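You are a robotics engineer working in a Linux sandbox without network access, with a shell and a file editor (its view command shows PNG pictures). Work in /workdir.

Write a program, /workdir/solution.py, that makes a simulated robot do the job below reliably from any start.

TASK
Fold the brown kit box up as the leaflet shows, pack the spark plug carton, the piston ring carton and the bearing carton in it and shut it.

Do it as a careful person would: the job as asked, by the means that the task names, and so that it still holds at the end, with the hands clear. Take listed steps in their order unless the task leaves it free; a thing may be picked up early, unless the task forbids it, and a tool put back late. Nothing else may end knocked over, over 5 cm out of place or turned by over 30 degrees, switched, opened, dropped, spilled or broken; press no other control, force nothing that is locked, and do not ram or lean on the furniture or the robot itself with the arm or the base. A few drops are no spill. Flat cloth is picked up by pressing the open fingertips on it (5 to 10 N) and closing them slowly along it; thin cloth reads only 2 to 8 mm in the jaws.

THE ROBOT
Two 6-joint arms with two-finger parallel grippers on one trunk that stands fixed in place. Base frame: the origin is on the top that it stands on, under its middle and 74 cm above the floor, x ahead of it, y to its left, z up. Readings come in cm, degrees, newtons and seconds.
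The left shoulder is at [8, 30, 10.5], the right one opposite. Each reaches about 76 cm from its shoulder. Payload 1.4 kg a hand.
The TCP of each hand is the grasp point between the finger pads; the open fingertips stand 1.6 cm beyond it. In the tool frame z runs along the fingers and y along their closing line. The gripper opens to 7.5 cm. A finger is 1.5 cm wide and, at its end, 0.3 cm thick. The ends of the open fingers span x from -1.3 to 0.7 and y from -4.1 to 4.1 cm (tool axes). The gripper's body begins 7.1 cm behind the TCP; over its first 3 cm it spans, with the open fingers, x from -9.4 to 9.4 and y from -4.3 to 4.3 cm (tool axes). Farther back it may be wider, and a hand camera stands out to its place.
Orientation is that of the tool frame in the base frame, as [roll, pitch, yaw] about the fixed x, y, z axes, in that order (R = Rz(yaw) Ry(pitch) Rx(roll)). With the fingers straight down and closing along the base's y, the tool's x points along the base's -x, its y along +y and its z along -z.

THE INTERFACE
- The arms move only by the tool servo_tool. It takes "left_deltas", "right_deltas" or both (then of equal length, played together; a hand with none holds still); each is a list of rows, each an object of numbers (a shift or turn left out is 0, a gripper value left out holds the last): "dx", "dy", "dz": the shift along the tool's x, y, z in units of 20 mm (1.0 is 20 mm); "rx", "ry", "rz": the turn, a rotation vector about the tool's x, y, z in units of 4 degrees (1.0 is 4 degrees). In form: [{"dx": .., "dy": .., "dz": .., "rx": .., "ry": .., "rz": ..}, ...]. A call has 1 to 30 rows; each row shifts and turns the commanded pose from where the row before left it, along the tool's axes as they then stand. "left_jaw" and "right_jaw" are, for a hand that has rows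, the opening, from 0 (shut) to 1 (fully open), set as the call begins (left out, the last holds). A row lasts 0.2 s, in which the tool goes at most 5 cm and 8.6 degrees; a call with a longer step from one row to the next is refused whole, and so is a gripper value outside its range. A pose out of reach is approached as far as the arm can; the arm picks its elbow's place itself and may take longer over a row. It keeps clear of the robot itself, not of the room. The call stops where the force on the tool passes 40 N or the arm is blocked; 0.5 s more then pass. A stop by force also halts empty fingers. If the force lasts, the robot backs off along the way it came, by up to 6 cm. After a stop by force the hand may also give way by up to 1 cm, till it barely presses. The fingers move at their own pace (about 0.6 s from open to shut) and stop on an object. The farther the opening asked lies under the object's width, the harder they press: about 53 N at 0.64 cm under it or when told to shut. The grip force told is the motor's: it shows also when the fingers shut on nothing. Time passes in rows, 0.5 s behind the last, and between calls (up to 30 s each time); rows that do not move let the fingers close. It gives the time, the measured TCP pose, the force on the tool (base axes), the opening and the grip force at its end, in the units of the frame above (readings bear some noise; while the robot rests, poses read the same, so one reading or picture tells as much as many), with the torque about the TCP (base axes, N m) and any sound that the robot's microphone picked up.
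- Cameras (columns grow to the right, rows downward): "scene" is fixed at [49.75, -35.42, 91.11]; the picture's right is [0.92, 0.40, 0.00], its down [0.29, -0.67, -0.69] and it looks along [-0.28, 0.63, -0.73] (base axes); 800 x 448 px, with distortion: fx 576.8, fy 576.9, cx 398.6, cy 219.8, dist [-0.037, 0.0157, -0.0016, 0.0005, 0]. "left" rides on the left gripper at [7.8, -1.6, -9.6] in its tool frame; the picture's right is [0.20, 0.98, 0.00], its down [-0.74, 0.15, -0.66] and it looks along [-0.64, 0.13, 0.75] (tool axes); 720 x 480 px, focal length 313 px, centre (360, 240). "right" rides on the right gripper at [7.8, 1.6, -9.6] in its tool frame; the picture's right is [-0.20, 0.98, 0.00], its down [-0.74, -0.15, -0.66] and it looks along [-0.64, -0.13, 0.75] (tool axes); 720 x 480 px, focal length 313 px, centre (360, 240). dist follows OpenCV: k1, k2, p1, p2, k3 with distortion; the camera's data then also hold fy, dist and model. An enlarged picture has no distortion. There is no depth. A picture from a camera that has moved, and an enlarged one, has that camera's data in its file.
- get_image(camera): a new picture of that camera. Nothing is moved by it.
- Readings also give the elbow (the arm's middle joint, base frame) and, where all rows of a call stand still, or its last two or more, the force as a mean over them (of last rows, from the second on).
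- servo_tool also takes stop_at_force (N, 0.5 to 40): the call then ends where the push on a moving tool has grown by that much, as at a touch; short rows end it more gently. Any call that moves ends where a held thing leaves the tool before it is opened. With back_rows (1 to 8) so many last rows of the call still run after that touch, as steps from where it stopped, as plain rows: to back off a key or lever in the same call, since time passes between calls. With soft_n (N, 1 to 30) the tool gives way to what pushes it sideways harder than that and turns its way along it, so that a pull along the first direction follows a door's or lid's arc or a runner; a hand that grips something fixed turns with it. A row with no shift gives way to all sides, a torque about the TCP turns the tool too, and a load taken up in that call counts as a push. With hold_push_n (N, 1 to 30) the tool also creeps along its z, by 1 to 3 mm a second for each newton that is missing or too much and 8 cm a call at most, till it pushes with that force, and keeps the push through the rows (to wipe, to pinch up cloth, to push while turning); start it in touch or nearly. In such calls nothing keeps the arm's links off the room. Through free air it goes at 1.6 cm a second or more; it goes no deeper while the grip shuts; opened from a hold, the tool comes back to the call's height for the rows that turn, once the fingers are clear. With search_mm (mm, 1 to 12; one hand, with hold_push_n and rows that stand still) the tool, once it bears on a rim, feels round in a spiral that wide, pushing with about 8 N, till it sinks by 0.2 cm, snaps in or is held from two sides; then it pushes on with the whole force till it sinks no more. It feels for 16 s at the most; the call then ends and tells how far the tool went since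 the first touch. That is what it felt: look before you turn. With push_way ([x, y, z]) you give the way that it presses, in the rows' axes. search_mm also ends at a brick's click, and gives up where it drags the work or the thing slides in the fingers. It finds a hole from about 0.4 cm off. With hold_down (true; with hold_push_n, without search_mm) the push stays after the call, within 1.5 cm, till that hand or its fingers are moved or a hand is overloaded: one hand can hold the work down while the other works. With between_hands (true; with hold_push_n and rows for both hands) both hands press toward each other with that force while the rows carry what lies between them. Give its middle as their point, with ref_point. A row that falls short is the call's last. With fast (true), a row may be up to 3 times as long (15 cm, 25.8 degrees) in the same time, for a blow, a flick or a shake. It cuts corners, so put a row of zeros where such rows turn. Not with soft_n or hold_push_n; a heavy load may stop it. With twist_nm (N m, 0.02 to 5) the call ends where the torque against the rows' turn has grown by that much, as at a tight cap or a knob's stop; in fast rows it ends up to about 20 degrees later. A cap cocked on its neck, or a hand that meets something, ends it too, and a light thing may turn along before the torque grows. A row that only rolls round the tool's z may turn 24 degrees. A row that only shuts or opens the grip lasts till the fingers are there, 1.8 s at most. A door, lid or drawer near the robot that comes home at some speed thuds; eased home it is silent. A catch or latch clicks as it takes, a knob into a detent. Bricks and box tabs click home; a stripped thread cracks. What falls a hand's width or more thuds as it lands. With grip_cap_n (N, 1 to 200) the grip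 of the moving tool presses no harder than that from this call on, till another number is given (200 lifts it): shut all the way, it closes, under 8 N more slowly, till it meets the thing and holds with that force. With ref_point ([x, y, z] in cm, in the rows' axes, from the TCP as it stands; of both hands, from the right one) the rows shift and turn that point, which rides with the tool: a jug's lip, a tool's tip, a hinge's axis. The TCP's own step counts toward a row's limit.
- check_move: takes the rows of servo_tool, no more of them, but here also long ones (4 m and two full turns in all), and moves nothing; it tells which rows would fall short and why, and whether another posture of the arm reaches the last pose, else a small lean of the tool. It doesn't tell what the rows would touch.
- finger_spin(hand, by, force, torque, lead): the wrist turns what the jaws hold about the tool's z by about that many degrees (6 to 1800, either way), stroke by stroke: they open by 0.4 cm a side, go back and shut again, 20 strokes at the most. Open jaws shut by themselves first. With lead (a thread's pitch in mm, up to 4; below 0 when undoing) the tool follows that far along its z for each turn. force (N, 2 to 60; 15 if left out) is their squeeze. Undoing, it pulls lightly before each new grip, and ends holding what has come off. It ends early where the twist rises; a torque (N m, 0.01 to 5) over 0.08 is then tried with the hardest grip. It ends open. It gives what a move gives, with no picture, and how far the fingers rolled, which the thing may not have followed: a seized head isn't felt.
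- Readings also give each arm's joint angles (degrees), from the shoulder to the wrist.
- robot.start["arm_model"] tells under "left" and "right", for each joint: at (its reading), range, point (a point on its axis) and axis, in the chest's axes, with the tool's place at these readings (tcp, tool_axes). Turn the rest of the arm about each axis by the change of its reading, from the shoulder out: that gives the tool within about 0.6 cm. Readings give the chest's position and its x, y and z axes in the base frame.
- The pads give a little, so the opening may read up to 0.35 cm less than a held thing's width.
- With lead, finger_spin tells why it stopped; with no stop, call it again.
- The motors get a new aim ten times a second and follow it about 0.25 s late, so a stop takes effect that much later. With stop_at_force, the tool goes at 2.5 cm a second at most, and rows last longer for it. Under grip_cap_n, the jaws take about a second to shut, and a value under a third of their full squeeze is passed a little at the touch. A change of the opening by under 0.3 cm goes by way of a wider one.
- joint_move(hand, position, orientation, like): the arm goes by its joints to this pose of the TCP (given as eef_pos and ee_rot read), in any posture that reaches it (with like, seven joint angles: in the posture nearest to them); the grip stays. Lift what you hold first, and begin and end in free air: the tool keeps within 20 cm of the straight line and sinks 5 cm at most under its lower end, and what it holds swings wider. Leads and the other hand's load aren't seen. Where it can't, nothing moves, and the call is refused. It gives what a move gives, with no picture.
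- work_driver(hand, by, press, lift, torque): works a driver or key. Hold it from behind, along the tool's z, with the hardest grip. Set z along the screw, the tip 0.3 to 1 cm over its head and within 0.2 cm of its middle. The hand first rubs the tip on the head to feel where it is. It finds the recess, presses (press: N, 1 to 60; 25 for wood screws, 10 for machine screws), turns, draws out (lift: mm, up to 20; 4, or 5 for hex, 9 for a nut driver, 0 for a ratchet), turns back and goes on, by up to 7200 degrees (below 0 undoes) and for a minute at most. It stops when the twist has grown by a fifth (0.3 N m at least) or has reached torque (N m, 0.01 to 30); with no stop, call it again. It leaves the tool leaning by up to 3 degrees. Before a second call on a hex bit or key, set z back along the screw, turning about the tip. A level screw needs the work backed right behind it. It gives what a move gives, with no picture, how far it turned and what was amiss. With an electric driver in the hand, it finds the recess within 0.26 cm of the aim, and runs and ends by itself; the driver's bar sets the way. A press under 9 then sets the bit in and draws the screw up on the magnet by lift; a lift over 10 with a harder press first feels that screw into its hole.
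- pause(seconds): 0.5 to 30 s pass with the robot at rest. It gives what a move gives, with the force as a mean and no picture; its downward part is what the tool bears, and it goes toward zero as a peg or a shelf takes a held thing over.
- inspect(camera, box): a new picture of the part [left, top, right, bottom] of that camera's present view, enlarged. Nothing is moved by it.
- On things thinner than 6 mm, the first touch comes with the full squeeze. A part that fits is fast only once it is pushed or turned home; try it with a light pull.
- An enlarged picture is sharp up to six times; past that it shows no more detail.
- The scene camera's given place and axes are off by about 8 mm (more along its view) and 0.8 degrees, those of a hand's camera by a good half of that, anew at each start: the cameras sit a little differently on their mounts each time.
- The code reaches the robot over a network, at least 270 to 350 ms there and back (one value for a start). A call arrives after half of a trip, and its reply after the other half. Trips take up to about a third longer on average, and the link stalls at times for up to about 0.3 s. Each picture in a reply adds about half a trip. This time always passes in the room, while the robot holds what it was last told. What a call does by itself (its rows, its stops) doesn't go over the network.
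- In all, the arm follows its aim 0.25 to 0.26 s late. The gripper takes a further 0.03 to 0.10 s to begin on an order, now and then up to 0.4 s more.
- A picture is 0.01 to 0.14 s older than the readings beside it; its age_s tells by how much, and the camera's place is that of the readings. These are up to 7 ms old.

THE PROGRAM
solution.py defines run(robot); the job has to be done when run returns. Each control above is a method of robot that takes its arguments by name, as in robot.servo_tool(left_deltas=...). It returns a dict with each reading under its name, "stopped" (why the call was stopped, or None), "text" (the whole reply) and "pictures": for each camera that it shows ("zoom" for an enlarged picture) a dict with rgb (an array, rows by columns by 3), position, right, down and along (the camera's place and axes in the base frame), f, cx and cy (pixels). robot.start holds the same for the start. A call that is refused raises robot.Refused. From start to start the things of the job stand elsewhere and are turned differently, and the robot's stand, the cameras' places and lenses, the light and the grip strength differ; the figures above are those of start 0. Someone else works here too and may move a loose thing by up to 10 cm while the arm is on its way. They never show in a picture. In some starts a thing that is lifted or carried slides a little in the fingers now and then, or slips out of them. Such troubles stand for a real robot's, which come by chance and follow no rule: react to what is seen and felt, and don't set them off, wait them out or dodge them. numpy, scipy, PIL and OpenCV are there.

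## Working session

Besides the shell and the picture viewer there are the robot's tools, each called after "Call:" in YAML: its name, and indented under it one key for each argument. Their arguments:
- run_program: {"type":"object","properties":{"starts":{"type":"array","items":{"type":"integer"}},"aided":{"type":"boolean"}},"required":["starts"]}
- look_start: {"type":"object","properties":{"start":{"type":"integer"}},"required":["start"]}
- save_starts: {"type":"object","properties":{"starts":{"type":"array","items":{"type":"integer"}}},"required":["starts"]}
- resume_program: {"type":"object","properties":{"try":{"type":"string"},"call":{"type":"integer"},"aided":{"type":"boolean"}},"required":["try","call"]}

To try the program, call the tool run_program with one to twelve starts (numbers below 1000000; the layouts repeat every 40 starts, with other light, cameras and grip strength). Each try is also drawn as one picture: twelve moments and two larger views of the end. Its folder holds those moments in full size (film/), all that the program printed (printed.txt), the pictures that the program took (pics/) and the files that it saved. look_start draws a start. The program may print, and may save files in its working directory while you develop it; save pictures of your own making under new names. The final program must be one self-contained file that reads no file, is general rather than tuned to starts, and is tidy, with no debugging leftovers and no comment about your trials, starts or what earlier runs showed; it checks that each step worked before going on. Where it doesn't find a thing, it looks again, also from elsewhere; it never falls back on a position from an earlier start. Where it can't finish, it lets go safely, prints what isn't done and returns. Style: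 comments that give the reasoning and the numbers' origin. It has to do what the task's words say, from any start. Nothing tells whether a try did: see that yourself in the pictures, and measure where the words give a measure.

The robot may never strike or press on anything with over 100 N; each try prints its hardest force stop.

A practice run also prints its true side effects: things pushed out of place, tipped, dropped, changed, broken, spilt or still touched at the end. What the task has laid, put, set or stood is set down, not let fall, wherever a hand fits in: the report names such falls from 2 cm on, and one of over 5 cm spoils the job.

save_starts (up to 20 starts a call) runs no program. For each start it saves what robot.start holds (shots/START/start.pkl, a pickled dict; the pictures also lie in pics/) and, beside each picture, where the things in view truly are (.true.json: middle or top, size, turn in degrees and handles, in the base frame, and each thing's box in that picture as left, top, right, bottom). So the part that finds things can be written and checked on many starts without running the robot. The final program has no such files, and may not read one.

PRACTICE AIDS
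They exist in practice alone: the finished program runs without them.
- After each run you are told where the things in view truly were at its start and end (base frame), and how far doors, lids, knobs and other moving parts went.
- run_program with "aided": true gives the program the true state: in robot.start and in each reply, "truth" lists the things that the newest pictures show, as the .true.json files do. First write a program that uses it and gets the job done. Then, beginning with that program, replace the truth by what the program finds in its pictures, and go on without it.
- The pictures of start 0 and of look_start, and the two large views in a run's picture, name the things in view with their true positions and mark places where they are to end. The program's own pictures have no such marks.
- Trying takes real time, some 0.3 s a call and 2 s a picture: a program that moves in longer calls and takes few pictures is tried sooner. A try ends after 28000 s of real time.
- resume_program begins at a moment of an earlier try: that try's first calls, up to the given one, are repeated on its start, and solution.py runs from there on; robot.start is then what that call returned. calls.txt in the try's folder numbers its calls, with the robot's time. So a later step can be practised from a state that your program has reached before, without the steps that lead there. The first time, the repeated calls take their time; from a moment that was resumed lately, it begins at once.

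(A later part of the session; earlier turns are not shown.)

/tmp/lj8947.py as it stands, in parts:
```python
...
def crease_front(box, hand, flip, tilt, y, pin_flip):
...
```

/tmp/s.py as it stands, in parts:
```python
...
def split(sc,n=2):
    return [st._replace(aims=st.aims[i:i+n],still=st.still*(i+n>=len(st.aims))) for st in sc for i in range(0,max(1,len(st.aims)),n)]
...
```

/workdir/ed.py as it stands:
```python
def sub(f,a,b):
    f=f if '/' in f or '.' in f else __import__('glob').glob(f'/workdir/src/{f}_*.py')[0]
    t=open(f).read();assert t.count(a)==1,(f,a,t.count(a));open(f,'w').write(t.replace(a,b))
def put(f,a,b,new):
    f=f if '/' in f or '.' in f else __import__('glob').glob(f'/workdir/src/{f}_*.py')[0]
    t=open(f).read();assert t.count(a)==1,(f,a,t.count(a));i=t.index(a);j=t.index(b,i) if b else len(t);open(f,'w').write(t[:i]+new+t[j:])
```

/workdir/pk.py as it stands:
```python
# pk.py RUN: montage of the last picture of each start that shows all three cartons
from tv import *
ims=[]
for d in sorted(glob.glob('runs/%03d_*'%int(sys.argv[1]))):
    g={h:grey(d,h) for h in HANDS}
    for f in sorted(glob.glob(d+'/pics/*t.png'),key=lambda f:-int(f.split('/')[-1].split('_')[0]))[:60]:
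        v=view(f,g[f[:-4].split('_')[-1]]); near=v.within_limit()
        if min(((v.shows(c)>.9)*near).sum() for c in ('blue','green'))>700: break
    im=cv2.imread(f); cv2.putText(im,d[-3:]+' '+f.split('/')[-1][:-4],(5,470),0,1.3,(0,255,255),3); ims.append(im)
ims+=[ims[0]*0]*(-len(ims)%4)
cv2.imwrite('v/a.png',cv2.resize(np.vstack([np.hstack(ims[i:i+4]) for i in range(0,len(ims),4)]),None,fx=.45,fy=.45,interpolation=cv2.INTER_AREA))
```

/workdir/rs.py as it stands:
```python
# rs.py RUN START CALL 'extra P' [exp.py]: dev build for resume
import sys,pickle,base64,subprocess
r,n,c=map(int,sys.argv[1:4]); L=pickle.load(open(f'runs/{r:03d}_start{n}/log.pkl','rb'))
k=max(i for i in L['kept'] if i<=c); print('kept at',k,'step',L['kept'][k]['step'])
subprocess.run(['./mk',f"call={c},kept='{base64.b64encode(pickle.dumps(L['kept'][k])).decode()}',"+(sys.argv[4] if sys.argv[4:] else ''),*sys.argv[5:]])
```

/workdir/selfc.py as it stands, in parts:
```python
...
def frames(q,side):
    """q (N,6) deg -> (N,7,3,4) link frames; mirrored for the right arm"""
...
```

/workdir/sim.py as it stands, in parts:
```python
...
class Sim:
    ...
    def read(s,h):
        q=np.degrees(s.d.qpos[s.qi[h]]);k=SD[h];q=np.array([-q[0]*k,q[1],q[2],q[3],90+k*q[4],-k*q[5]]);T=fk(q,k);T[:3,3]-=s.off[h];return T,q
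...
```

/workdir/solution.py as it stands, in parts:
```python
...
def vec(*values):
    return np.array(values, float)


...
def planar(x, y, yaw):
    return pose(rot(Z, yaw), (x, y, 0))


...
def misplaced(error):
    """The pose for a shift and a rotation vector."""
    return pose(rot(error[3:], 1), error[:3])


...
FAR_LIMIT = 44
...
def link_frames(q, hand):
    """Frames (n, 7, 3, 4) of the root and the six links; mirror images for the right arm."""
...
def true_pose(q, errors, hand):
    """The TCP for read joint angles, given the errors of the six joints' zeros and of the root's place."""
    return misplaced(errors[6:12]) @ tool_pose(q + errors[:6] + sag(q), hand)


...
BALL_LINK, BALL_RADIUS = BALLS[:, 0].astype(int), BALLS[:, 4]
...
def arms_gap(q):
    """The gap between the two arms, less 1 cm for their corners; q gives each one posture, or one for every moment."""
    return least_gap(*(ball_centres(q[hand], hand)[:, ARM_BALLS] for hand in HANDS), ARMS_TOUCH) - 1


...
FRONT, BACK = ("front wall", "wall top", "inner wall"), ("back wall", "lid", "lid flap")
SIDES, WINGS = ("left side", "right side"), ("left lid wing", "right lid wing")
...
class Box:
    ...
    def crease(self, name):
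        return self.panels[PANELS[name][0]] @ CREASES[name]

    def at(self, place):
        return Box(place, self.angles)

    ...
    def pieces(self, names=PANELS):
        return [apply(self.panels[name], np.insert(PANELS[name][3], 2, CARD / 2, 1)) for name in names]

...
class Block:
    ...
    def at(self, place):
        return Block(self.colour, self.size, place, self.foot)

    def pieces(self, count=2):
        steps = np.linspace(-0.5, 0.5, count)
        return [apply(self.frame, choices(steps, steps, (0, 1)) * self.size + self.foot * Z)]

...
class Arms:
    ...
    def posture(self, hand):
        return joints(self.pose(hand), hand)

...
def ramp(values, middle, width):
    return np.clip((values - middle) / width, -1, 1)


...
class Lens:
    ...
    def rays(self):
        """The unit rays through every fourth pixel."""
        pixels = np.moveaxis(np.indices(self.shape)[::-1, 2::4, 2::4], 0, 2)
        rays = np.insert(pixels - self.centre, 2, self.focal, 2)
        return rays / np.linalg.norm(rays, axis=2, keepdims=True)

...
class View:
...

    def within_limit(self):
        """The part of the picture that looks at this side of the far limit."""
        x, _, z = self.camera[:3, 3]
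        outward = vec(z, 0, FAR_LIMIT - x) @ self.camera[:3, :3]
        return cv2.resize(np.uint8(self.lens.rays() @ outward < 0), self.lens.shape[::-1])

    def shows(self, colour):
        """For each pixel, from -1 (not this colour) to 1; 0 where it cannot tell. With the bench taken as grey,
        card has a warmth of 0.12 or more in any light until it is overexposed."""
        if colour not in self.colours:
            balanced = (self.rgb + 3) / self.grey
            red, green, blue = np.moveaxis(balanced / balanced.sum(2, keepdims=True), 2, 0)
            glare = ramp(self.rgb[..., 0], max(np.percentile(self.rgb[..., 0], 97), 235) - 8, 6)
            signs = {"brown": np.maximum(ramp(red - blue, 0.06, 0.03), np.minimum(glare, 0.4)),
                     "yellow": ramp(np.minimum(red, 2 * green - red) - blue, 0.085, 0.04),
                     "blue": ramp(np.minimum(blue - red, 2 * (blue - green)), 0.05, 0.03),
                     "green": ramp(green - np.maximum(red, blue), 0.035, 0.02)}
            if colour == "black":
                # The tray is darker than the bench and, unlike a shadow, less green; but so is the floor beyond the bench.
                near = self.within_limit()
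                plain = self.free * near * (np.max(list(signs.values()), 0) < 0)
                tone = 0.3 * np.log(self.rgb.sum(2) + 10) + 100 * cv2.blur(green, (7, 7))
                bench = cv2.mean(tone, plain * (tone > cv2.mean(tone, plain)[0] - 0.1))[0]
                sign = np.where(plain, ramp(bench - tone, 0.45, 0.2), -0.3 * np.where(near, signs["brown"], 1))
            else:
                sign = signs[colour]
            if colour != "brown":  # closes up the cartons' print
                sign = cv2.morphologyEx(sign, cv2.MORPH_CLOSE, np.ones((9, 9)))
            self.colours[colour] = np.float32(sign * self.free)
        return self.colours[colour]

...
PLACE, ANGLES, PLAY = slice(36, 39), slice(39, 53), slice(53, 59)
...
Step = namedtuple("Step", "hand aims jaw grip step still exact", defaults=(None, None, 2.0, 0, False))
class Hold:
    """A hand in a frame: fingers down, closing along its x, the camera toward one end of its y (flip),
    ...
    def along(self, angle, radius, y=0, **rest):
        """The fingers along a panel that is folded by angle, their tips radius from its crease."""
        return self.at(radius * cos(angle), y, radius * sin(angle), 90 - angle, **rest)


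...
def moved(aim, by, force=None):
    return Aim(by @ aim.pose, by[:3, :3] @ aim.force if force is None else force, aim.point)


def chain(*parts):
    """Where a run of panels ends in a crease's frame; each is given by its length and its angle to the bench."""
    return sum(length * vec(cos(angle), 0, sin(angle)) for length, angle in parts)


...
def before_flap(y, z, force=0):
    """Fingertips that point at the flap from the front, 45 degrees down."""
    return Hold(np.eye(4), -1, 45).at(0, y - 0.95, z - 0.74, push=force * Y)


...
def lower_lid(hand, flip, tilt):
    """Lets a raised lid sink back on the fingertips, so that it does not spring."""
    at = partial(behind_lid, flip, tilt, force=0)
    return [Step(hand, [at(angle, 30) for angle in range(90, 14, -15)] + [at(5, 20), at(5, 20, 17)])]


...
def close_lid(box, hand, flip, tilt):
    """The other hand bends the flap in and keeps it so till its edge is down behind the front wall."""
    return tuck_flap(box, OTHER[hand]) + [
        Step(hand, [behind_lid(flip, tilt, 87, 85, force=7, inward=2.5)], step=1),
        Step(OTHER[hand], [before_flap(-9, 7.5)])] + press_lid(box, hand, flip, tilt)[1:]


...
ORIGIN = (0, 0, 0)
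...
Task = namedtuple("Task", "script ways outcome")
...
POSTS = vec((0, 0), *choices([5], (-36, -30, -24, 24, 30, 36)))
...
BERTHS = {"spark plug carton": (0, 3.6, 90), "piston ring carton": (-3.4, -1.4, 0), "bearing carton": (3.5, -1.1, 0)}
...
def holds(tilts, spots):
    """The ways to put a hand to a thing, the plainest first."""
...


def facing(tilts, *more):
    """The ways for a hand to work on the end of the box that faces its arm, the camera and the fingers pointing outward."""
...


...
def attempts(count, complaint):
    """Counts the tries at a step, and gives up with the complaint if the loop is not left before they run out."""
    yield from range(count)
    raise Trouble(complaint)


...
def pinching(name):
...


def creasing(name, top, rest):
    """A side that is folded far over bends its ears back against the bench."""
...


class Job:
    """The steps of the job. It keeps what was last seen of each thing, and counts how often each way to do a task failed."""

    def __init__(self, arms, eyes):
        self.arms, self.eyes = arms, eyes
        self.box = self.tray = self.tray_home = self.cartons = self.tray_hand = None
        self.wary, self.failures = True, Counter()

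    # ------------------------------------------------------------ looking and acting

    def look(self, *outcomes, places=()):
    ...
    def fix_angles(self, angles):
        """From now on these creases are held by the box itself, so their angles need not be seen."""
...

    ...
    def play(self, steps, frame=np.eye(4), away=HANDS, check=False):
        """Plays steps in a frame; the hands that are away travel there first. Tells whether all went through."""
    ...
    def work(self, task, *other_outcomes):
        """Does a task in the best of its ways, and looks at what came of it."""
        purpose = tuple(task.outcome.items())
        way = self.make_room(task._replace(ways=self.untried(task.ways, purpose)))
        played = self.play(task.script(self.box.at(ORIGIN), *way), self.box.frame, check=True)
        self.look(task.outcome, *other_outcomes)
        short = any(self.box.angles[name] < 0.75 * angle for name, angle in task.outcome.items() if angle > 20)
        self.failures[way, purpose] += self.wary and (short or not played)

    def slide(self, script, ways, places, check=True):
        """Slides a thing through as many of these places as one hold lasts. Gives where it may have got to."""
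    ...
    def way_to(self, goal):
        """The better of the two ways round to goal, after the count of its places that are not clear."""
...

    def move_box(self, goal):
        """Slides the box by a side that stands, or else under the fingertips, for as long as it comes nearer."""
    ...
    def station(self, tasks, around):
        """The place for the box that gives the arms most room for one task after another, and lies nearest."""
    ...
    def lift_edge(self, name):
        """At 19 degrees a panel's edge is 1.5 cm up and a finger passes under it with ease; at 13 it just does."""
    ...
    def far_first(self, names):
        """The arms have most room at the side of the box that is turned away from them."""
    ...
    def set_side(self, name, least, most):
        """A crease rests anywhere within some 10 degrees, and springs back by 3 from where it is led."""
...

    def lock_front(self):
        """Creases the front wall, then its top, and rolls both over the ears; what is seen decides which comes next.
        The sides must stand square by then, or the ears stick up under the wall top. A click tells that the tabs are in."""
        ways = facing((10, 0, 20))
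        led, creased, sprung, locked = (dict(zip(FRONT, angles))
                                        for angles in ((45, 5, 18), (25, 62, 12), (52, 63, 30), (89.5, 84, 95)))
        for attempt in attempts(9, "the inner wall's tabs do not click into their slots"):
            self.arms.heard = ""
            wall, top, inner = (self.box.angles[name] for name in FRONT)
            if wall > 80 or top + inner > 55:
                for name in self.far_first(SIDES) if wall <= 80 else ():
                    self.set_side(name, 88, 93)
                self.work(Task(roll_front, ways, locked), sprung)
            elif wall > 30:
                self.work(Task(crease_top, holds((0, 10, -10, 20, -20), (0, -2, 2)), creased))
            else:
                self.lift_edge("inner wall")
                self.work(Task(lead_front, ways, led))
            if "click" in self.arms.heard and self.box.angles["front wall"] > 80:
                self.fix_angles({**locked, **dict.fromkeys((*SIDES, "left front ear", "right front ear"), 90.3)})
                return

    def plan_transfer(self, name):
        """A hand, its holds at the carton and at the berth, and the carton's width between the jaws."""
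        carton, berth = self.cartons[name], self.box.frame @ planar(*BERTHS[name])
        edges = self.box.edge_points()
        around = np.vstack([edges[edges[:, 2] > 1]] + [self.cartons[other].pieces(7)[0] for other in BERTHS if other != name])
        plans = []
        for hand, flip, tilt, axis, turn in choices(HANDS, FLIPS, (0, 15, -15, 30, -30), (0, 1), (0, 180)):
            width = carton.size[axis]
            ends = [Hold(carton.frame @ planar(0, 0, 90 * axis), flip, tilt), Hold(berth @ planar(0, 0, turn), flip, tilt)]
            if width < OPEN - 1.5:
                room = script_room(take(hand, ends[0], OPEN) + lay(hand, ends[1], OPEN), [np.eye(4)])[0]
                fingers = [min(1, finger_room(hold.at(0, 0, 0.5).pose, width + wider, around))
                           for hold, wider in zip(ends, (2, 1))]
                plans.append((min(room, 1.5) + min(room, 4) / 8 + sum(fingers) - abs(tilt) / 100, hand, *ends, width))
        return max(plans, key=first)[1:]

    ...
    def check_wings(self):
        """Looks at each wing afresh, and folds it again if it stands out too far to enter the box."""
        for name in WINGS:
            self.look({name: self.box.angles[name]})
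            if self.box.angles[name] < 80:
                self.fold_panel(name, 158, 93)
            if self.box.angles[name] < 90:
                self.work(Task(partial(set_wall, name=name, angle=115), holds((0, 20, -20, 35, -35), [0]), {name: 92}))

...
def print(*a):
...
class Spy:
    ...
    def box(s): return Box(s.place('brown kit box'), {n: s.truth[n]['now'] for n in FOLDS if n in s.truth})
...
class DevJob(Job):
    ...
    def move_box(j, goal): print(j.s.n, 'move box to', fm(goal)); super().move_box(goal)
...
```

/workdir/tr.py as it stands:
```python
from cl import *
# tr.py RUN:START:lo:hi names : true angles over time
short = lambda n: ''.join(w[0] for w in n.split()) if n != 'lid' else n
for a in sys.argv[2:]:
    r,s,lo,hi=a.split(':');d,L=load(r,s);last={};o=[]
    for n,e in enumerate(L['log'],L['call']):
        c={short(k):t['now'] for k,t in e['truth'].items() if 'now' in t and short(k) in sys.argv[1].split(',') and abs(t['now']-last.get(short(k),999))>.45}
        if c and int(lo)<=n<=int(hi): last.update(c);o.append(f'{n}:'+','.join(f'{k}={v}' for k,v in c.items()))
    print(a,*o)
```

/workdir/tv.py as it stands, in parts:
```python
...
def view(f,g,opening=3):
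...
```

```bash
cd /workdir && python3 - <<'E'
from ed import *
put('d','    def within_limit(self):','    def shows(self, colour):','''    def on_bench(self):
        """The part of the picture that looks at the bench short of its far edge, which may lie 2 cm within the limit."""
        x, _, z = self.camera[:3, 3]
        outward = vec(z, 0, FAR_LIMIT - 2 - x) @ self.camera[:3, :3]
        return cv2.resize(np.uint8(self.lens.rays() @ outward < 0), self.lens.shape[::-1])

''')
put('d','            if colour == "black":','            self.colours[colour] = np.float32','''            if colour == "black":
                # The tray is darker than the bench and, unlike a shadow, less green; but so is the floor beyond the bench.
                plain, near = self.free * (np.max(list(signs.values()), 0) < 0), self.on_bench()
                tone = 0.3 * np.log(self.rgb.sum(2) + 10) + 100 * cv2.blur(green, (7, 7))
                bench = cv2.mean(tone, plain * near * (tone > cv2.mean(tone, plain * near)[0] - 0.1))[0]
                sign = np.minimum(np.where(plain, ramp(bench - tone, 0.45, 0.2), -0.3 * signs["brown"]), near)
            elif colour == "brown":
                sign = signs[colour]
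            else:  # closes up the cartons' print
                sign = cv2.morphologyEx(signs[colour], cv2.MORPH_CLOSE, np.ones((9, 9)))
''')
sub('f','''        """Does a task in the best of its ways, and looks at what came of it."""''','''        """Does a task in the best of its ways, and looks at what came of it. Tells whether it was played to its end."""''')
sub('f','''        self.failures[way, purpose] += self.wary and (short or not played)
''','''        self.failures[way, purpose] += self.wary and (short or not played)
        return played
''')
put('f','    def lock_front(self):','    def plan_transfer','''    def crease_front(self):
        """Creases the front wall, then its top. The top is too narrow for its angle to be seen, and an inner wall that is
        folded instead looks much the same; so only a fold that was played through and is then seen counts."""
        led, creased = (dict(zip(FRONT, angles)) for angles in ((45, 5, max(18, self.box.angles["inner wall"] - 10)), (25, 62, 12)))
        for attempt in attempts(8, "the front wall and its top do not stay folded"):
            if self.box.angles["front wall"] < 30:
                self.lift_edge("inner wall")
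                self.work(Task(lead_front, facing((10, 0, 20)), led))
            elif self.work(Task(crease_top, holds((0, 10, -10, 20, -20), (0, -2, 2)), creased)):
                if self.box.angles["wall top"] + self.box.angles["inner wall"] > 55:
                    return

    def lock_front(self):
        """Rolls the front wall over the ears. The sides must stand square by then, or the ears stick up
        under the wall top. A click tells that the tabs are in."""
        sprung, locked = (dict(zip(FRONT, angles)) for angles in ((52, 63, 30), (89.5, 84, 95)))
        self.crease_front()
        for attempt in attempts(7, "the inner wall's tabs do not click into their slots"):
            for name in self.far_first(SIDES) if self.box.angles["front wall"] <= 80 else ():
                self.set_side(name, 88, 93)
            self.arms.heard = ""
            self.work(Task(roll_front, facing((10, 0, 20)), locked), sprung)
            if "click" in self.arms.heard and self.box.angles["front wall"] > 80:
                self.fix_angles({**locked, **dict.fromkeys((*SIDES, "left front ear", "right front ear"), 90.3)})
                return

''')
E
sed -i 's/within_limit/on_bench/g' pk.py tv.py; grep -n "within_limit" *.py src/* | grep -v solution.py
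for r in 58 59 60 62; do for d in runs/0${r}_start*; do s=${d##*start}; [ -f $d/out.txt ] && echo -n "$r:$s " && grep -A1 -E "> (lead_front|crease_top)" $d/out.txt | grep -E " look " | sed -E 's/.*\] (fw=.*)/\1/' | tr '\n' '|' && echo; done; done | cut -c1-170; awk '{print length}' src/[a-g]_*.py | sort -n | tail -5
```

```text
58:41 fw=45(46) wt=2(-0) iw=20(16)|fw=35(35) wt=55(55) iw=14(15)|
58:43 fw=46(44) wt=-2(4) iw=17(15)|fw=32(33) wt=60(56) iw=16(14)|
58:45 fw=45(44) wt=3(3) iw=19(20)|fw=36(34) wt=54(53) iw=12(15)|
58:48 fw=45(45) wt=-0(0) iw=21(18)|fw=24(32) wt=80(59) iw=12(15)|
58:50 fw=48(47) wt=-3(-2) iw=21(20)|fw=33(32) wt=60(59) iw=18(20)|
58:52 fw=45(46) wt=3(4) iw=20(17)|fw=24(23) wt=65(61) iw=13(17)|
58:53 fw=47(48) wt=1(0) iw=17(18)|fw=24(34) wt=78(53) iw=7(18)|
58:56 
58:57 fw=43(42) wt=3(3) iw=19(19)|fw=29(29) wt=64(56) iw=10(18)|
58:58 fw=46(46) wt=1(2) iw=22(16)|fw=16(22) wt=53(63) iw=19(16)|
58:60 fw=45(45) wt=-2(2) iw=19(16)|fw=28(32) wt=65(57) iw=12(12)|
58:61 fw=46(47) wt=6(1) iw=17(22)|fw=34(35) wt=61(53) iw=12(21)|
59:0 
60:62 fw=46(46) wt=3(1) iw=21(19)|fw=36(35) wt=58(55) iw=11(16)|
60:63 fw=48(47) wt=-3(-1) iw=17(17)|fw=37(36) wt=62(58) iw=10(15)|
60:65 fw=46(46) wt=3(1) iw=20(20)|fw=37(35) wt=58(51) iw=8(20)|
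60:66 fw=47(46) wt=0(-1) iw=17(22)|fw=35(35) wt=62(54) iw=14(20)|
60:67 fw=45(46) wt=3(1) iw=20(21)|fw=24(23) wt=66(60) iw=13(21)|
60:70 fw=46(45) wt=-2(0) iw=25(21)|fw=33(33) wt=60(55) iw=9(17)|
60:73 fw=46(46) wt=3(0) iw=18(17)|fw=30(28) wt=63(64) iw=10(13)|
60:74 fw=45(46) wt=6(-1) iw=12(19)|fw=31(30) wt=65(58) iw=12(20)|
60:76 fw=44(45) wt=5(-0) iw=18(19)|fw=27(27) wt=66(61) iw=13(18)|
60:77 fw=46(45) wt=0(2) iw=17(18)|fw=35(34) wt=59(57) iw=12(15)|
60:79 fw=46(45) wt=-0(-2) iw=19(22)|fw=34(31) wt=58(60) iw=16(16)|
60:96 fw=46(45) wt=2(0) iw=19(22)|fw=24(23) wt=68(60) iw=13(22)|
62:129 fw=43(44) wt=4(-1) iw=20(21)|fw=22(22) wt=65(60) iw=18(21)|
62:69 fw=47(46) wt=0(-0) iw=18(20)|fw=56(33) wt=1(49) iw=19(20) WRONG|fw=14(13) wt=61(49) iw=13(28)|
62:72 fw=44(44) wt=4(3) iw=18(20)|fw=24(24) wt=70(61) iw=11(20)|
62:80 fw=45(45) wt=0(-1) iw=17(19)|fw=27(27) wt=67(61) iw=14(17)|
62:87 fw=46(46) wt=-2(1) iw=19(17)|fw=31(31) wt=58(60) iw=14(10)|
62:95 
127
128
128
129
132
```

```bash
cd /workdir && python3 - <<'E'
from ed import *
sub('f','''        led, creased = (dict(zip(FRONT, angles)) for angles in ((45, 5, max(18, self.box.angles["inner wall"] - 10)), (25, 62, 12)))
''','''        inner = max(18, self.box.angles["inner wall"] - 10)
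        led, creased = (dict(zip(FRONT, angles)) for angles in ((45, 5, inner), (25, 62, 12)))
''')
E
python3 rs.py 62 95 302 'last=3' && python3 -c "import solution"
```

```text
kept at 302 step 2
```

Call:
resume_program:
  try: "062_start95"
  call: 302
  aided: true

```text
start 95: the program ran to its end; ended at 1304 s after 188 calls; force stops 1, the hardest at 40 N; side effects: kit tray was pushed out of place; picture: runs/063_start95/film.png
truly, at the start (base frame, cm): brown kit box middle [27.0, -10.2, 0.2], turned 138.0 degrees; spark plug carton middle [29.8, 34.4, 1.5], turned 13.0 degrees; brown kit box inside top [26.8, -10.3, 0.3], turned 138.0 degrees; piston ring carton middle [31.6, 26.9, 1.3], turned 13.0 degrees; bearing carton middle [33.6, 18.7, 1.4], turned 13.0 degrees; spares tray middle [31.7, 26.5, 0.5], turned 13.0 degrees; brown kit box left back ear middle [29.3, -25.2, 0.2], turned to 0.0 degrees (shut 90.0, open 0.0); brown kit box left side middle [35.7, -18.2, 0.2], turned to -0.0 degrees (shut 90.0, open 0.0); brown kit box left lid wing middle [22.1, -31.4, 0.2], turned to 0.0 degrees (shut 90.0, open 0.0); brown kit box left front ear middle [42.1, -11.1, 0.2], turned to -0.0 degrees (shut 90.0, open 0.0); brown kit box back wall middle [20.5, -17.3, 0.2], turned to -0.0 degrees (shut 90.0, open 0.0); brown kit box lid middle [14.4, -24.0, 0.2], turned to 0.0 degrees (shut 90.0, open 0.0); brown kit box front wall middle [33.4, -3.1, 0.2], turned to -0.0 degrees (shut 90.0, open 0.0); brown kit box inner wall middle [37.4, 1.3, 0.2], turned to 0.0 degrees (shut 90.0, open 0.0); brown kit box wall top middle [35.4, -0.9, 0.2], turned to -0.0 degrees (shut 90.0, open 0.0); brown kit box lid flap middle [8.7,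 -30.4, 0.2], turned to 0.0 degrees (shut 90.0, open 0.0)
truly, at the end (base frame, cm): brown kit box middle [28.1, -14.5, 0.2], turned -175.0 degrees; spark plug carton middle [21.3, 31.8, 1.5], turned 86.0 degrees; brown kit box inside top [28.1, -14.6, 0.3], turned -175.0 degrees; piston ring carton middle [29.1, 31.2, 1.3], turned 86.0 degrees; bearing carton middle [37.4, 30.6, 1.4], turned 86.0 degrees; spares tray middle [29.5, 31.3, 0.5], turned 86.0 degrees; brown kit box lid middle [29.8, -33.0, 0.2], turned to -0.0 degrees (shut 90.0, open 0.0); brown kit box left lid wing middle [40.5, -32.3, 0.2], turned to 0.3 degrees (shut 90.0, open 0.0); brown kit box lid flap middle [30.6, -41.6, 0.2], turned to 0.0 degrees (shut 90.0, open 0.0); brown kit box left back ear middle [34.9, -19.9, 2.9], turned to 100.2 degrees (shut 90.0, open 0.0); brown kit box back wall middle [29.0, -24.0, 0.2], turned to 0.0 degrees (shut 90.0, open 0.0); brown kit box right lid wing middle [19.2, -34.3, 0.2], turned to 0.3 degrees (shut 90.0, open 0.0); brown kit box right back ear middle [22.5, -21.5, 2.8], turned to 92.4 degrees (shut 90.0, open 0.0); brown kit box left side middle [37.3, -13.6, 2.8], turned to 88.9 degrees (shut 90.0, open 0.0); brown kit box right side middle [19.0, -15.3, 2.8], turned to 90.4 degrees (shut 90.0, open 0.0); brown kit box wall top middle [27.5, -7.9, 5.5], turned to 84.1 degrees (shut 90.0, open 0.0)
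truly, parts that move: brown kit box left back ear turns from 90 (shut) to 0 (open) degrees: 0 at the start, -45.1 to 169.6 on the way, 100.2 at the end; brown kit box left side turns from 90 (shut) to 0 (open) degrees: -0 at the start, -0 to 152.6 on the way, 88.9 at the end; brown kit box left lid wing turns from 90 (shut) to 0 (open) degrees: 0 at the start, 0 to 0.4 on the way, 0.3 at the end; brown kit box left front ear turns from 90 (shut) to 0 (open) degrees: -0 at the start, -44.8 to 165.3 on the way, 89.6 at the end; brown kit box back wall turns from 90 (shut) to 0 (open) degrees: -0 at the start, -1 to 1.3 on the way, 0 at the end; brown kit box lid turns from 90 (shut) to 0 (open) degrees: 0 at the start, -0.5 to 0.3 on the way, -0 at the end; brown kit box front wall turns from 90 (shut) to 0 (open) degrees: -0 at the start, -0.3 to 90.8 on the way, 89.5 at the end; brown kit box inner wall turns from 90 (shut) to 0 (open) degrees: 0 at the start, -0.2 to 110.2 on the way, 95.1 at the end
```

```bash
cd /workdir; ./olq 63:95; python3 tr.py fw,wt,iw 63:95:302:500
```

```text
[63:95] == 2 fold the ears in call 302 clock 784; 302 > set_wall ls R -1 35 0 2.6; 312 [30.4,-0.7,179] ls=87(87); 312 > wipe_ear lbe R 1 20 5.4; 327 [30.5,-0.8,179.1] ls=76(77) lbe=99(100); 327 > wipe_ear rbe R 1 20 5.6; 341 [30.5,-0.8,179.1] rs=78(79) rbe=93(93); 341 > wipe_ear lfe L -1 20 2.6; 356 [30.3,-0.9,178.8] ls=74(74) lfe=98(98); 356 > wipe_ear rfe L -1 20 2.6; 369 [30.3,-0.7,179] rs=81(79) rfe=93(95); == 3 roll the front wall over and lock it call 369 clock 949; 369 > lead_front  L 1 -10 3.2; 391 [30.3,-1,179.1] fw=42(42) wt=-4(1) iw=46(36); 391 MB [28,-14,-172]; 402 [28,-14.5,187.3]; 402 > crease_top  R 1 -20 0 3.2; 421 [27.9,-14.7,187.8] fw=20(29) wt=83(56) iw=13(32); 421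 > set_wall ls R 1 35 0 3.0; 431 [26.8,-14.5,186.2] ls=89(90); 431 > set_wall rs R 1 0 0 2.9; 442 [27.2,-14.3,186] fw=20(29) wt=81(56) iw=13(32) rs=90(91); 442 > roll_front  L 1 -20 3.5; 467 [27.3,-14.7,185] fw=90(90) wt=89(80) iw=97(100) lfe=96(90); 467 > roll_front  L 1 -20 3.4; !475 ['heard: click, click']; 488 [27.3,-14.8,185] fw=90(90) wt=91(84) iw=96(95) lfe=96(90)
63:95:302:500 302:iw=53.2 303:fw=-0.0,wt=2.9 378:iw=54.0 379:iw=51.6,wt=2.1,fw=1.7 380:iw=17.1,wt=0.1,fw=82.4 381:iw=21.3,fw=42.0 382:iw=35.8,wt=0.9,fw=43.0 383:fw=42.3 410:iw=19.0,wt=9.1,fw=39.1 411:iw=20.3,wt=104.1,fw=14.7 413:iw=10.2,wt=60.2,fw=28.7 414:iw=30.1,wt=57.9 415:iw=32.1,wt=56.5 449:wt=63.7,iw=46.8,fw=42.3 450:wt=60.1,iw=45.5,fw=90.7 452:wt=65.7,iw=48.7 453:iw=68.4,fw=89.4,wt=83.0 454:fw=90.0,iw=110.2,wt=69.9 455:iw=104.8,wt=75.4 457:iw=100.4,wt=78.7 458:wt=79.4,iw=99.7 472:wt=80.1,iw=99.0 474:fw=89.5 475:wt=81.0 476:iw=96.1,wt=84.4 478:iw=95.1
```

```bash
cd /workdir && ./mk final && python3 -c "import solution" && (python3 -m pyflakes solution.py 2>&1 | head); awk 'length>124{print NR": "length": "$0}' solution.py; wc solution.py; grep -n -i -E "trial|start [0-9]|truth|debug|open\(|pickle" solution.py
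```

```text
python3.13: No module named pyflakes
545: 126:         """A way to goal, or to over it, with the fingertips at a safe height, and its room to the robot and the other arm."""
872: 128:         slope = np.array([(tips(self.state + nudge) - tips(self.state)).ravel() / 0.01 for nudge in 0.01 * np.eye(PLAY.stop)]).T
1026: 127:                 guesses = [fit.box.folded({name: guess.angles[name] for name in names}) for guess in guesses[:1 + bool(names)]]
1141: 126:                 gaps = np.minimum(gaps, 15 - np.linalg.norm(link_frames(q, hand)[:, 6, :, 3] - places.reshape(-1, 3), axis=1))
1232: 129:     over, touch, press = (hold.at(0, 1.6 * flip, level + z, lean, push=-force * Z) for z, force in ((8, 0), (0.6, 0), (0.3, 21)))
1294: 127:     """Tabs and slots match to about 1 mm. The hardest grip squeezes the tabs a little beyond the slots, and a grip of 9 N lets
1352: 126:     """Takes the flap and leads the back wall up by it, to 54 degrees, with a pull that spares the lid's own crease. The wrist
1460: 125:             Step(hand, [moved(down, frame, press * (0.5 * way - Z)) for frame, way in zip(frames, ways)], step=1.5, still=2),
1469: 127:             Step(hand, [moved(aims[2], frame) for frame in frames] + [moved(aim, frames[-1]) for aim in aims[::-1]], step=1.5)]
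1582: 125:     """The steps of the job. It keeps what was last seen of each thing, and counts how often each way to do a task failed."""
1592: 126:         """Finds the box after a step that should have left it with one of these sets of angles, or at one of these places."""
1674: 125:         at_post = (np.linalg.norm(points[:, :, None, :2] - POSTS, axis=3).min(2) < 7 - min(slack, 2)) & (outline[:, 2] > 0.7)
1777: 128:             if self.box.angles[name] + (name == "inner wall") * self.box.angles["wall top"] > np.clip(21 - 2 * attempt, 13, 19):
1855: 126:         around = np.vstack([edges[edges[:, 2] > 1]] + [self.cartons[other].pieces(7)[0] for other in BERTHS if other != name])
1945: 125:                 self.play(close_lid(self.box.at(ORIGIN), *way[:3]) if free else lower_lid(*way[:3]), self.box.frame, away=())
  2003  13855 106253 solution.py
```

```bash
cd /workdir && awk 'length>120{print FILENAME":"FNR": "$0}' src/[a-g]_*.py | sed 's/src\///' ; which black ruff flake8 pylint 2>/dev/null
```

```text
a_arm.py:132:     return np.stack([-side * heading, shoulder, elbow, 180 - pitch - shoulder - elbow, 90 + side * swing, side * roll], -1)
a_arm.py:255:     """How far the nearest point lies outside the fingers: wedges, straight toward the camera and slanted away from it."""
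c_rig.py:144:         """A way to goal, or to over it, with the fingertips at a safe height, and its room to the robot and the other arm."""
d_sight.py:85:         """The part of the picture that looks at the bench short of its far edge, which may lie 2 cm within the limit."""
d_sight.py:102:                 # The tray is darker than the bench and, unlike a shadow, less green; but so is the floor beyond the bench.
d_sight.py:149:         """Square centimetres of card that the box would explain, and edge samples borne out, less those that are not."""
d_sight.py:247:         view.camera = true_pose(view.reading + state[PLAY], errors, view.hand) @ view.lens.mount @ misplaced(errors[12:])
d_sight.py:265:         slopes = [ndimage.gaussian_gradient_magnitude(np.log(rgb.mean(2) + 10), 0.8) for rgb in self.first_pictures[hand]]
d_sight.py:279:         slope = np.array([(tips(self.state + nudge) - tips(self.state)).ravel() / 0.01 for nudge in 0.01 * np.eye(PLAY.stop)]).T
d_sight.py:316:         hidden = (np.linalg.norm(along[..., None] * rays[best, :, None] - balls[:, None], axis=3) < BALL_RADIUS + 1).any(2)
d_sight.py:317:         worth = (seen[best] * ~hidden).sum(1) - cost[best] - 9 * (arms_gap({hand: q[best], other: arms.posture(other)}) < 5)
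d_sight.py:433:                 guesses = [fit.box.folded({name: guess.angles[name] for name in names}) for guess in guesses[:1 + bool(names)]]
d_sight.py:468:         The blue carton looks least like anything else in the room; it leads to the tray, and that to the other cartons."""
e_fold.py:6: # An aim is a pose of the TCP and the force to push with there, at a point of the tool. A script is a list of steps: each
e_fold.py:7: # sets the opening and the grip, goes through its aims at step cm a row, rests for still rows, and settles if it is exact.
e_fold.py:62:                 gaps = np.minimum(gaps, 15 - np.linalg.norm(link_frames(q, hand)[:, 6, :, 3] - places.reshape(-1, 3), axis=1))
e_fold.py:153:     over, touch, press = (hold.at(0, 1.6 * flip, level + z, lean, push=-force * Z) for z, force in ((8, 0), (0.6, 0), (0.3, 21)))
e_fold.py:154:     return [Step(hand, [over], jaw=0.5, step=3), Step(hand, [touch, press], step=1.5), Step(hand, [touch, over], step=3)]
e_fold.py:215:     """Tabs and slots match to about 1 mm. The hardest grip squeezes the tabs a little beyond the slots, and a grip of 9 N lets
e_fold.py:216:     them back over them. It also lets the fingers slide down the walls, and their friction takes the inner wall along."""
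e_fold.py:234:         return hold.at(*chain((radius, wall), (0.2, wall - 90)), lean, opening / 2, chain((push, wall + 90), (weight, -90)))
e_fold.py:256:     """Shut fingertips at the lid's outer face, along cm from its crease, when back wall and lid stand at these angles."""
e_fold.py:273:     """Takes the flap and leads the back wall up by it, to 54 degrees, with a pull that spares the lid's own crease. The wrist
e_fold.py:321:             Step(hand, [before_flap(y, z), before_flap(y / 2 - 2.4, z / 4 + 5.25, 2.5), before_flap(-4.6, 7, 4.5)], step=1)]
e_fold.py:381:             Step(hand, [moved(down, frame, press * (0.5 * way - Z)) for frame, way in zip(frames, ways)], step=1.5, still=2),
e_fold.py:390:             Step(hand, [moved(aims[2], frame) for frame in frames] + [moved(aim, frames[-1]) for aim in aims[::-1]], step=1.5)]
f_job.py:33:     """The ways for a hand to work on the end of the box that faces its arm, the camera and the fingers pointing outward."""
f_job.py:96:     """The steps of the job. It keeps what was last seen of each thing, and counts how often each way to do a task failed."""
f_job.py:106:         """Finds the box after a step that should have left it with one of these sets of angles, or at one of these places."""
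f_job.py:188:         at_post = (np.linalg.norm(points[:, :, None, :2] - POSTS, axis=3).min(2) < 7 - min(slack, 2)) & (outline[:, 2] > 0.7)
f_job.py:258:                 best = max(best, (worth[index] - self.way_to(places[near[index]])[0] / 2, places[near[index]]), key=first)
f_job.py:285:         self.move_box(self.station([pinching(first_side), creasing(first_side, 112, 62)], vec(22, 0, self.box.place[2])))
f_job.py:291:             if self.box.angles[name] + (name == "inner wall") * self.box.angles["wall top"] > np.clip(21 - 2 * attempt, 13, 19):
f_job.py:296:         """One hold cannot turn from under a flat panel to far beyond upright, so a first fold goes to 112 degrees only."""
f_job.py:315:             self.work(Task(partial(set_wall, name=name, angle=angle), holds((0, 20, -20, 35, -35), [0]), {name: most - 2}))
f_job.py:339:         """Creases the front wall, then its top. The top is too narrow for its angle to be seen, and an inner wall that is
f_job.py:369:         around = np.vstack([edges[edges[:, 2] > 1]] + [self.cartons[other].pieces(7)[0] for other in BERTHS if other != name])
f_job.py:373:             ends = [Hold(carton.frame @ planar(0, 0, 90 * axis), flip, tilt), Hold(berth @ planar(0, 0, turn), flip, tilt)]
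f_job.py:459:                 self.play(close_lid(self.box.at(ORIGIN), *way[:3]) if free else lower_lid(*way[:3]), self.box.frame, away=())
f_job.py:487:             gaps = vec(*(min(tray.distance(self.box.at(place).edge_points()).min() for tray in way) for place in places))
```

```bash
cd /workdir && cp solution.py old/pre_wrap.py && python3 - <<'E'
from ed import *
sub('a','''    return np.stack([-side * heading, shoulder, elbow, 180 - pitch - shoulder - elbow, 90 + side * swing, side * roll], -1)''',
'''    return np.stack([-side * heading, shoulder, elbow, 180 - pitch - shoulder - elbow,
                     90 + side * swing, side * roll], -1)''')
sub('a','''    """How far the nearest point lies outside the fingers: wedges, straight toward the camera and slanted away from it."""''',
'''    """How far the nearest point lies outside the fingers. They are wedges,
    straight on the camera's side and slanted on the other."""''')
sub('c','''        """A way to goal, or to over it, with the fingertips at a safe height, and its room to the robot and the other arm."""''',
'''        """A way to goal, or to over it, with the fingertips at a safe height;
        and the room that it leaves to the robot and the other arm."""''')
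sub('d','''        """The part of the picture that looks at the bench short of its far edge, which may lie 2 cm within the limit."""''',
'''        """The part of the picture on this side of the bench's far edge, which may lie 2 cm within the limit."""''')
sub('d','''                # The tray is darker than the bench and, unlike a shadow, less green; but so is the floor beyond the bench.''',
'''                # The tray is darker than the bench and, unlike a shadow, less green; but so is the floor beyond.''')
sub('d','''        """Square centimetres of card that the box would explain, and edge samples borne out, less those that are not."""''',
'''        """Square cm of card that the box would explain, and edge samples borne out, less those that are not."""''')
sub('d','''        view.camera = true_pose(view.reading + state[PLAY], errors, view.hand) @ view.lens.mount @ misplaced(errors[12:])''',
'''        view.camera = (true_pose(view.reading + state[PLAY], errors, view.hand)
                       @ view.lens.mount @ misplaced(errors[12:]))''')
sub('d','''0.8) for rgb in self.first_pictures[hand]]''','''0.8)
                  for rgb in self.first_pictures[hand]]''')
sub('d','''.ravel() / 0.01 for nudge in 0.01 * np.eye(PLAY.stop)]).T''','''.ravel() / 0.01
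                          for nudge in 0.01 * np.eye(PLAY.stop)]).T''')
sub('d','''balls[:, None], axis=3) < BALL_RADIUS + 1).any(2)''','''balls[:, None], axis=3)
                  < BALL_RADIUS + 1).any(2)''')
sub('d','''        worth = (seen[best] * ~hidden).sum(1) - cost[best] - 9 * (arms_gap({hand: q[best], other: arms.posture(other)}) < 5)''',
'''        worth = ((seen[best] * ~hidden).sum(1) - cost[best]
                 - 9 * (arms_gap({hand: q[best], other: arms.posture(other)}) < 5))''')
sub('d','''for name in names}) for guess in guesses[:1 + bool(names)]]''','''for name in names})
                           for guess in guesses[:1 + bool(names)]]''')
sub('e','''# An aim is a pose of the TCP and the force to push with there, at a point of the tool. A script is a list of steps: each
# sets the opening and the grip, goes through its aims at step cm a row, rests for still rows, and settles if it is exact.''',
'''# An aim is a pose of the TCP and the force to push with there, at a point of the tool.
# A script is a list of steps: each sets the opening and the grip, goes through its
# aims at step cm a row, rests for still rows, and settles if it is exact.''')
sub('e','''                gaps = np.minimum(gaps, 15 - np.linalg.norm(link_frames(q, hand)[:, 6, :, 3] - places.reshape(-1, 3), axis=1))''',
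'''                trail = np.linalg.norm(link_frames(q, hand)[:, 6, :, 3] - places.reshape(-1, 3), axis=1)
                gaps = np.minimum(gaps, 15 - trail)''')
sub('e','''push=-force * Z) for z, force in ((8, 0), (0.6, 0), (0.3, 21)))''','''push=-force * Z)
                          for z, force in ((8, 0), (0.6, 0), (0.3, 21)))''')
sub('e','''    return [Step(hand, [over], jaw=0.5, step=3), Step(hand, [touch, press], step=1.5), Step(hand, [touch, over], step=3)]''',
'''    return [Step(hand, [over], jaw=0.5, step=3),
            Step(hand, [touch, press], step=1.5),
            Step(hand, [touch, over], step=3)]''')
sub('e','''    """Tabs and slots match to about 1 mm. The hardest grip squeezes the tabs a little beyond the slots, and a grip of 9 N lets
    them back over them. It also lets the fingers slide down the walls, and their friction takes the inner wall along."""''',
'''    """Tabs and slots match to about 1 mm. The hardest grip squeezes the tabs a little beyond the slots,
    and a grip of 9 N lets them back over them. It also lets the fingers slide down the walls,
    and their friction takes the inner wall along."""''')
sub('e','''lean, opening / 2, chain((push, wall + 90), (weight, -90)))''','''lean, opening / 2,
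                       chain((push, wall + 90), (weight, -90)))''')
sub('e','''    """Shut fingertips at the lid's outer face, along cm from its crease, when back wall and lid stand at these angles."""''',
'''    """Shut fingertips at the lid's outer face, along cm from its crease, with back wall and lid at these angles."""''')
sub('e','''    """Takes the flap and leads the back wall up by it, to 54 degrees, with a pull that spares the lid's own crease. The wrist
    cannot follow so far, so the flap opens a little and is folded again afterwards. The lid is left at 15 degrees:
    low enough to pack over, high enough for a finger to get under."""''',
'''    """Takes the flap and leads the back wall up by it, to 54 degrees, with a pull that spares the lid's own crease.
    The wrist cannot follow so far, so the flap opens a little and is folded again afterwards. The lid is left
    at 15 degrees: low enough to pack over, high enough for a finger to get under."""''')
sub('e','''z / 4 + 5.25, 2.5), before_flap(-4.6, 7, 4.5)], step=1)]''','''z / 4 + 5.25, 2.5), before_flap(-4.6, 7, 4.5)],
                 step=1)]''')
sub('e','''in zip(frames, ways)], step=1.5, still=2),''','''in zip(frames, ways)],
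                 step=1.5, still=2),''')
sub('e','''for frame in frames] + [moved(aim, frames[-1]) for aim in aims[::-1]], step=1.5)]''','''for frame in frames]
                 + [moved(aim, frames[-1]) for aim in aims[::-1]], step=1.5)]''')
sub('f','''    """The ways for a hand to work on the end of the box that faces its arm, the camera and the fingers pointing outward."""''',
'''    """The ways for a hand to work on the end of the box that faces its arm, camera and fingers pointing outward."""''')
sub('f','''    """The steps of the job. It keeps what was last seen of each thing, and counts how often each way to do a task failed."""''',
'''    """The steps of the job. It keeps what was last seen of each thing, and how often each way to do a task failed."""''')
sub('f','''        """Finds the box after a step that should have left it with one of these sets of angles, or at one of these places."""''',
'''        """Finds the box after a step that should have left it with one of these sets of angles,
        or at one of these places."""''')
sub('f','''        at_post = (np.linalg.norm(points[:, :, None, :2] - POSTS, axis=3).min(2) < 7 - min(slack, 2)) & (outline[:, 2] > 0.7)''',
'''        at_post = ((np.linalg.norm(points[:, :, None, :2] - POSTS, axis=3).min(2) < 7 - min(slack, 2))
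                   & (outline[:, 2] > 0.7))''')
sub('f','''                best = max(best, (worth[index] - self.way_to(places[near[index]])[0] / 2, places[near[index]]), key=first)''',
'''                place = places[near[index]]
                best = max(best, (worth[index] - self.way_to(place)[0] / 2, place), key=first)''')
sub('f','''        self.move_box(self.station([pinching(first_side), creasing(first_side, 112, 62)], vec(22, 0, self.box.place[2])))''',
'''        first_tasks = [pinching(first_side), creasing(first_side, 112, 62)]
        self.move_box(self.station(first_tasks, vec(22, 0, self.box.place[2])))''')
sub('f','''            if self.box.angles[name] + (name == "inner wall") * self.box.angles["wall top"] > np.clip(21 - 2 * attempt, 13, 19):''',
'''            slope = self.box.angles[name] + (name == "inner wall") * self.box.angles["wall top"]
            if slope > np.clip(21 - 2 * attempt, 13, 19):''')
sub('f','''        """One hold cannot turn from under a flat panel to far beyond upright, so a first fold goes to 112 degrees only."""''',
'''        """One hold cannot turn from under a flat panel to far beyond upright, so a first fold ends at 112 degrees."""''')
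sub('f','''            self.work(Task(partial(set_wall, name=name, angle=angle), holds((0, 20, -20, 35, -35), [0]), {name: most - 2}))''',
'''            self.work(setting(name, angle, most - 2))''')
sub('f','''                self.work(Task(partial(set_wall, name=name, angle=115), holds((0, 20, -20, 35, -35), [0]), {name: 92}))''',
'''                self.work(setting(name, 115, 92))''')
sub('f','''

class Job:''','''

def setting(name, angle, rest):
    return Task(partial(set_wall, name=name, angle=angle), holds((0, 20, -20, 35, -35), [0]), {name: rest})


class Job:''')
sub('f','''        """Creases the front wall, then its top. The top is too narrow for its angle to be seen, and an inner wall that is
        folded instead looks much the same; so only a fold that was played through and is then seen counts."""''',
'''        """Creases the front wall, then its top. The top is too narrow for its angle to be seen, and an inner wall
        that is folded instead looks much the same; so only a fold that was played through and is then seen counts."""''')
sub('f','''        around = np.vstack([edges[edges[:, 2] > 1]] + [self.cartons[other].pieces(7)[0] for other in BERTHS if other != name])''',
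'''        around = np.vstack([edges[edges[:, 2] > 1]]
                           + [self.cartons[other].pieces(7)[0] for other in BERTHS if other != name])''')
sub('f','''flip, tilt), Hold(berth @ planar(0, 0, turn), flip, tilt)]''','''flip, tilt),
                    Hold(berth @ planar(0, 0, turn), flip, tilt)]''')
sub('f','''                self.play(close_lid(self.box.at(ORIGIN), *way[:3]) if free else lower_lid(*way[:3]), self.box.frame, away=())''',
'''                steps = close_lid(self.box.at(ORIGIN), *way[:3]) if free else lower_lid(*way[:3])
                self.play(steps, self.box.frame, away=())''')
sub('f','''for tray in way) for place in places))''','''for tray in way)
                         for place in places))''')
E
./mk final; awk 'length>120{print FILENAME":"FNR": "$0}' solution.py; cat > same.py <<'E'
import ast,sys,difflib
def norm(f):
    t=ast.parse(open(f).read())
    for n in ast.walk(t):
        if isinstance(n,(ast.FunctionDef,ast.ClassDef,ast.Module)) and ast.get_docstring(n): n.body=n.body[1:]
    return ast.unparse(t).split('\n')
print('\n'.join(l for l in difflib.unified_diff(norm(sys.argv[1]),norm(sys.argv[2]),n=0,lineterm='') if l[0] in '+-'))
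E
python3 same.py old/pre_wrap.py solution.py; python3 - <<'E'
import ast,re
s=open('/workdir/solution.py').read();t=ast.parse(s)
names=[n.name for n in ast.walk(t) if isinstance(n,(ast.FunctionDef,ast.ClassDef))]+[x.id for n in t.body if isinstance(n,ast.Assign) for tt in n.targets for x in ast.walk(tt) if isinstance(x,ast.Name)]
print('unused',[n for n in names if len(re.findall(r'\b'+n+r'\b',s))<2])
E
python3 -c "import solution"
```

```text
solution.py:1070:         The blue carton looks least like anything else in the room; it leads to the tray, and that to the other cartons."""
--- 
+++ 
-                gaps = np.minimum(gaps, 15 - np.linalg.norm(link_frames(q, hand)[:, 6, :, 3] - places.reshape(-1, 3), axis=1))
+                trail = np.linalg.norm(link_frames(q, hand)[:, 6, :, 3] - places.reshape(-1, 3), axis=1)
+                gaps = np.minimum(gaps, 15 - trail)
+
+def setting(name, angle, rest):
+    return Task(partial(set_wall, name=name, angle=angle), holds((0, 20, -20, 35, -35), [0]), {name: rest})
-                best = max(best, (worth[index] - self.way_to(places[near[index]])[0] / 2, places[near[index]]), key=first)
+                place = places[near[index]]
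+                best = max(best, (worth[index] - self.way_to(place)[0] / 2, place), key=first)
-        self.move_box(self.station([pinching(first_side), creasing(first_side, 112, 62)], vec(22, 0, self.box.place[2])))
+        first_tasks = [pinching(first_side), creasing(first_side, 112, 62)]
+        self.move_box(self.station(first_tasks, vec(22, 0, self.box.place[2])))
-            if self.box.angles[name] + (name == 'inner wall') * self.box.angles['wall top'] > np.clip(21 - 2 * attempt, 13, 19):
+            slope = self.box.angles[name] + (name == 'inner wall') * self.box.angles['wall top']
+            if slope > np.clip(21 - 2 * attempt, 13, 19):
-            self.work(Task(partial(set_wall, name=name, angle=angle), holds((0, 20, -20, 35, -35), [0]), {name: most - 2}))
+            self.work(setting(name, angle, most - 2))
-                self.work(Task(partial(set_wall, name=name, angle=115), holds((0, 20, -20, 35, -35), [0]), {name: 92}))
+                self.work(setting(name, 115, 92))
-                self.play(close_lid(self.box.at(ORIGIN), *way[:3]) if free else lower_lid(*way[:3]), self.box.frame, away=())
+                steps = close_lid(self.box.at(ORIGIN), *way[:3]) if free else lower_lid(*way[:3])
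+                self.play(steps, self.box.frame, away=())
unused []
```

```bash
cd /workdir && python3 - <<'E'
from ed import *
sub('d','''it leads to the tray, and that to the other cartons."""''','''it leads to the tray, and that to the others."""''')
E
./mk final; python3 -c "import solution"; cp -r src old/src17; md5sum solution.py
```

```text
e031a1303f7ca919f87975b889fea2b3  solution.py
```

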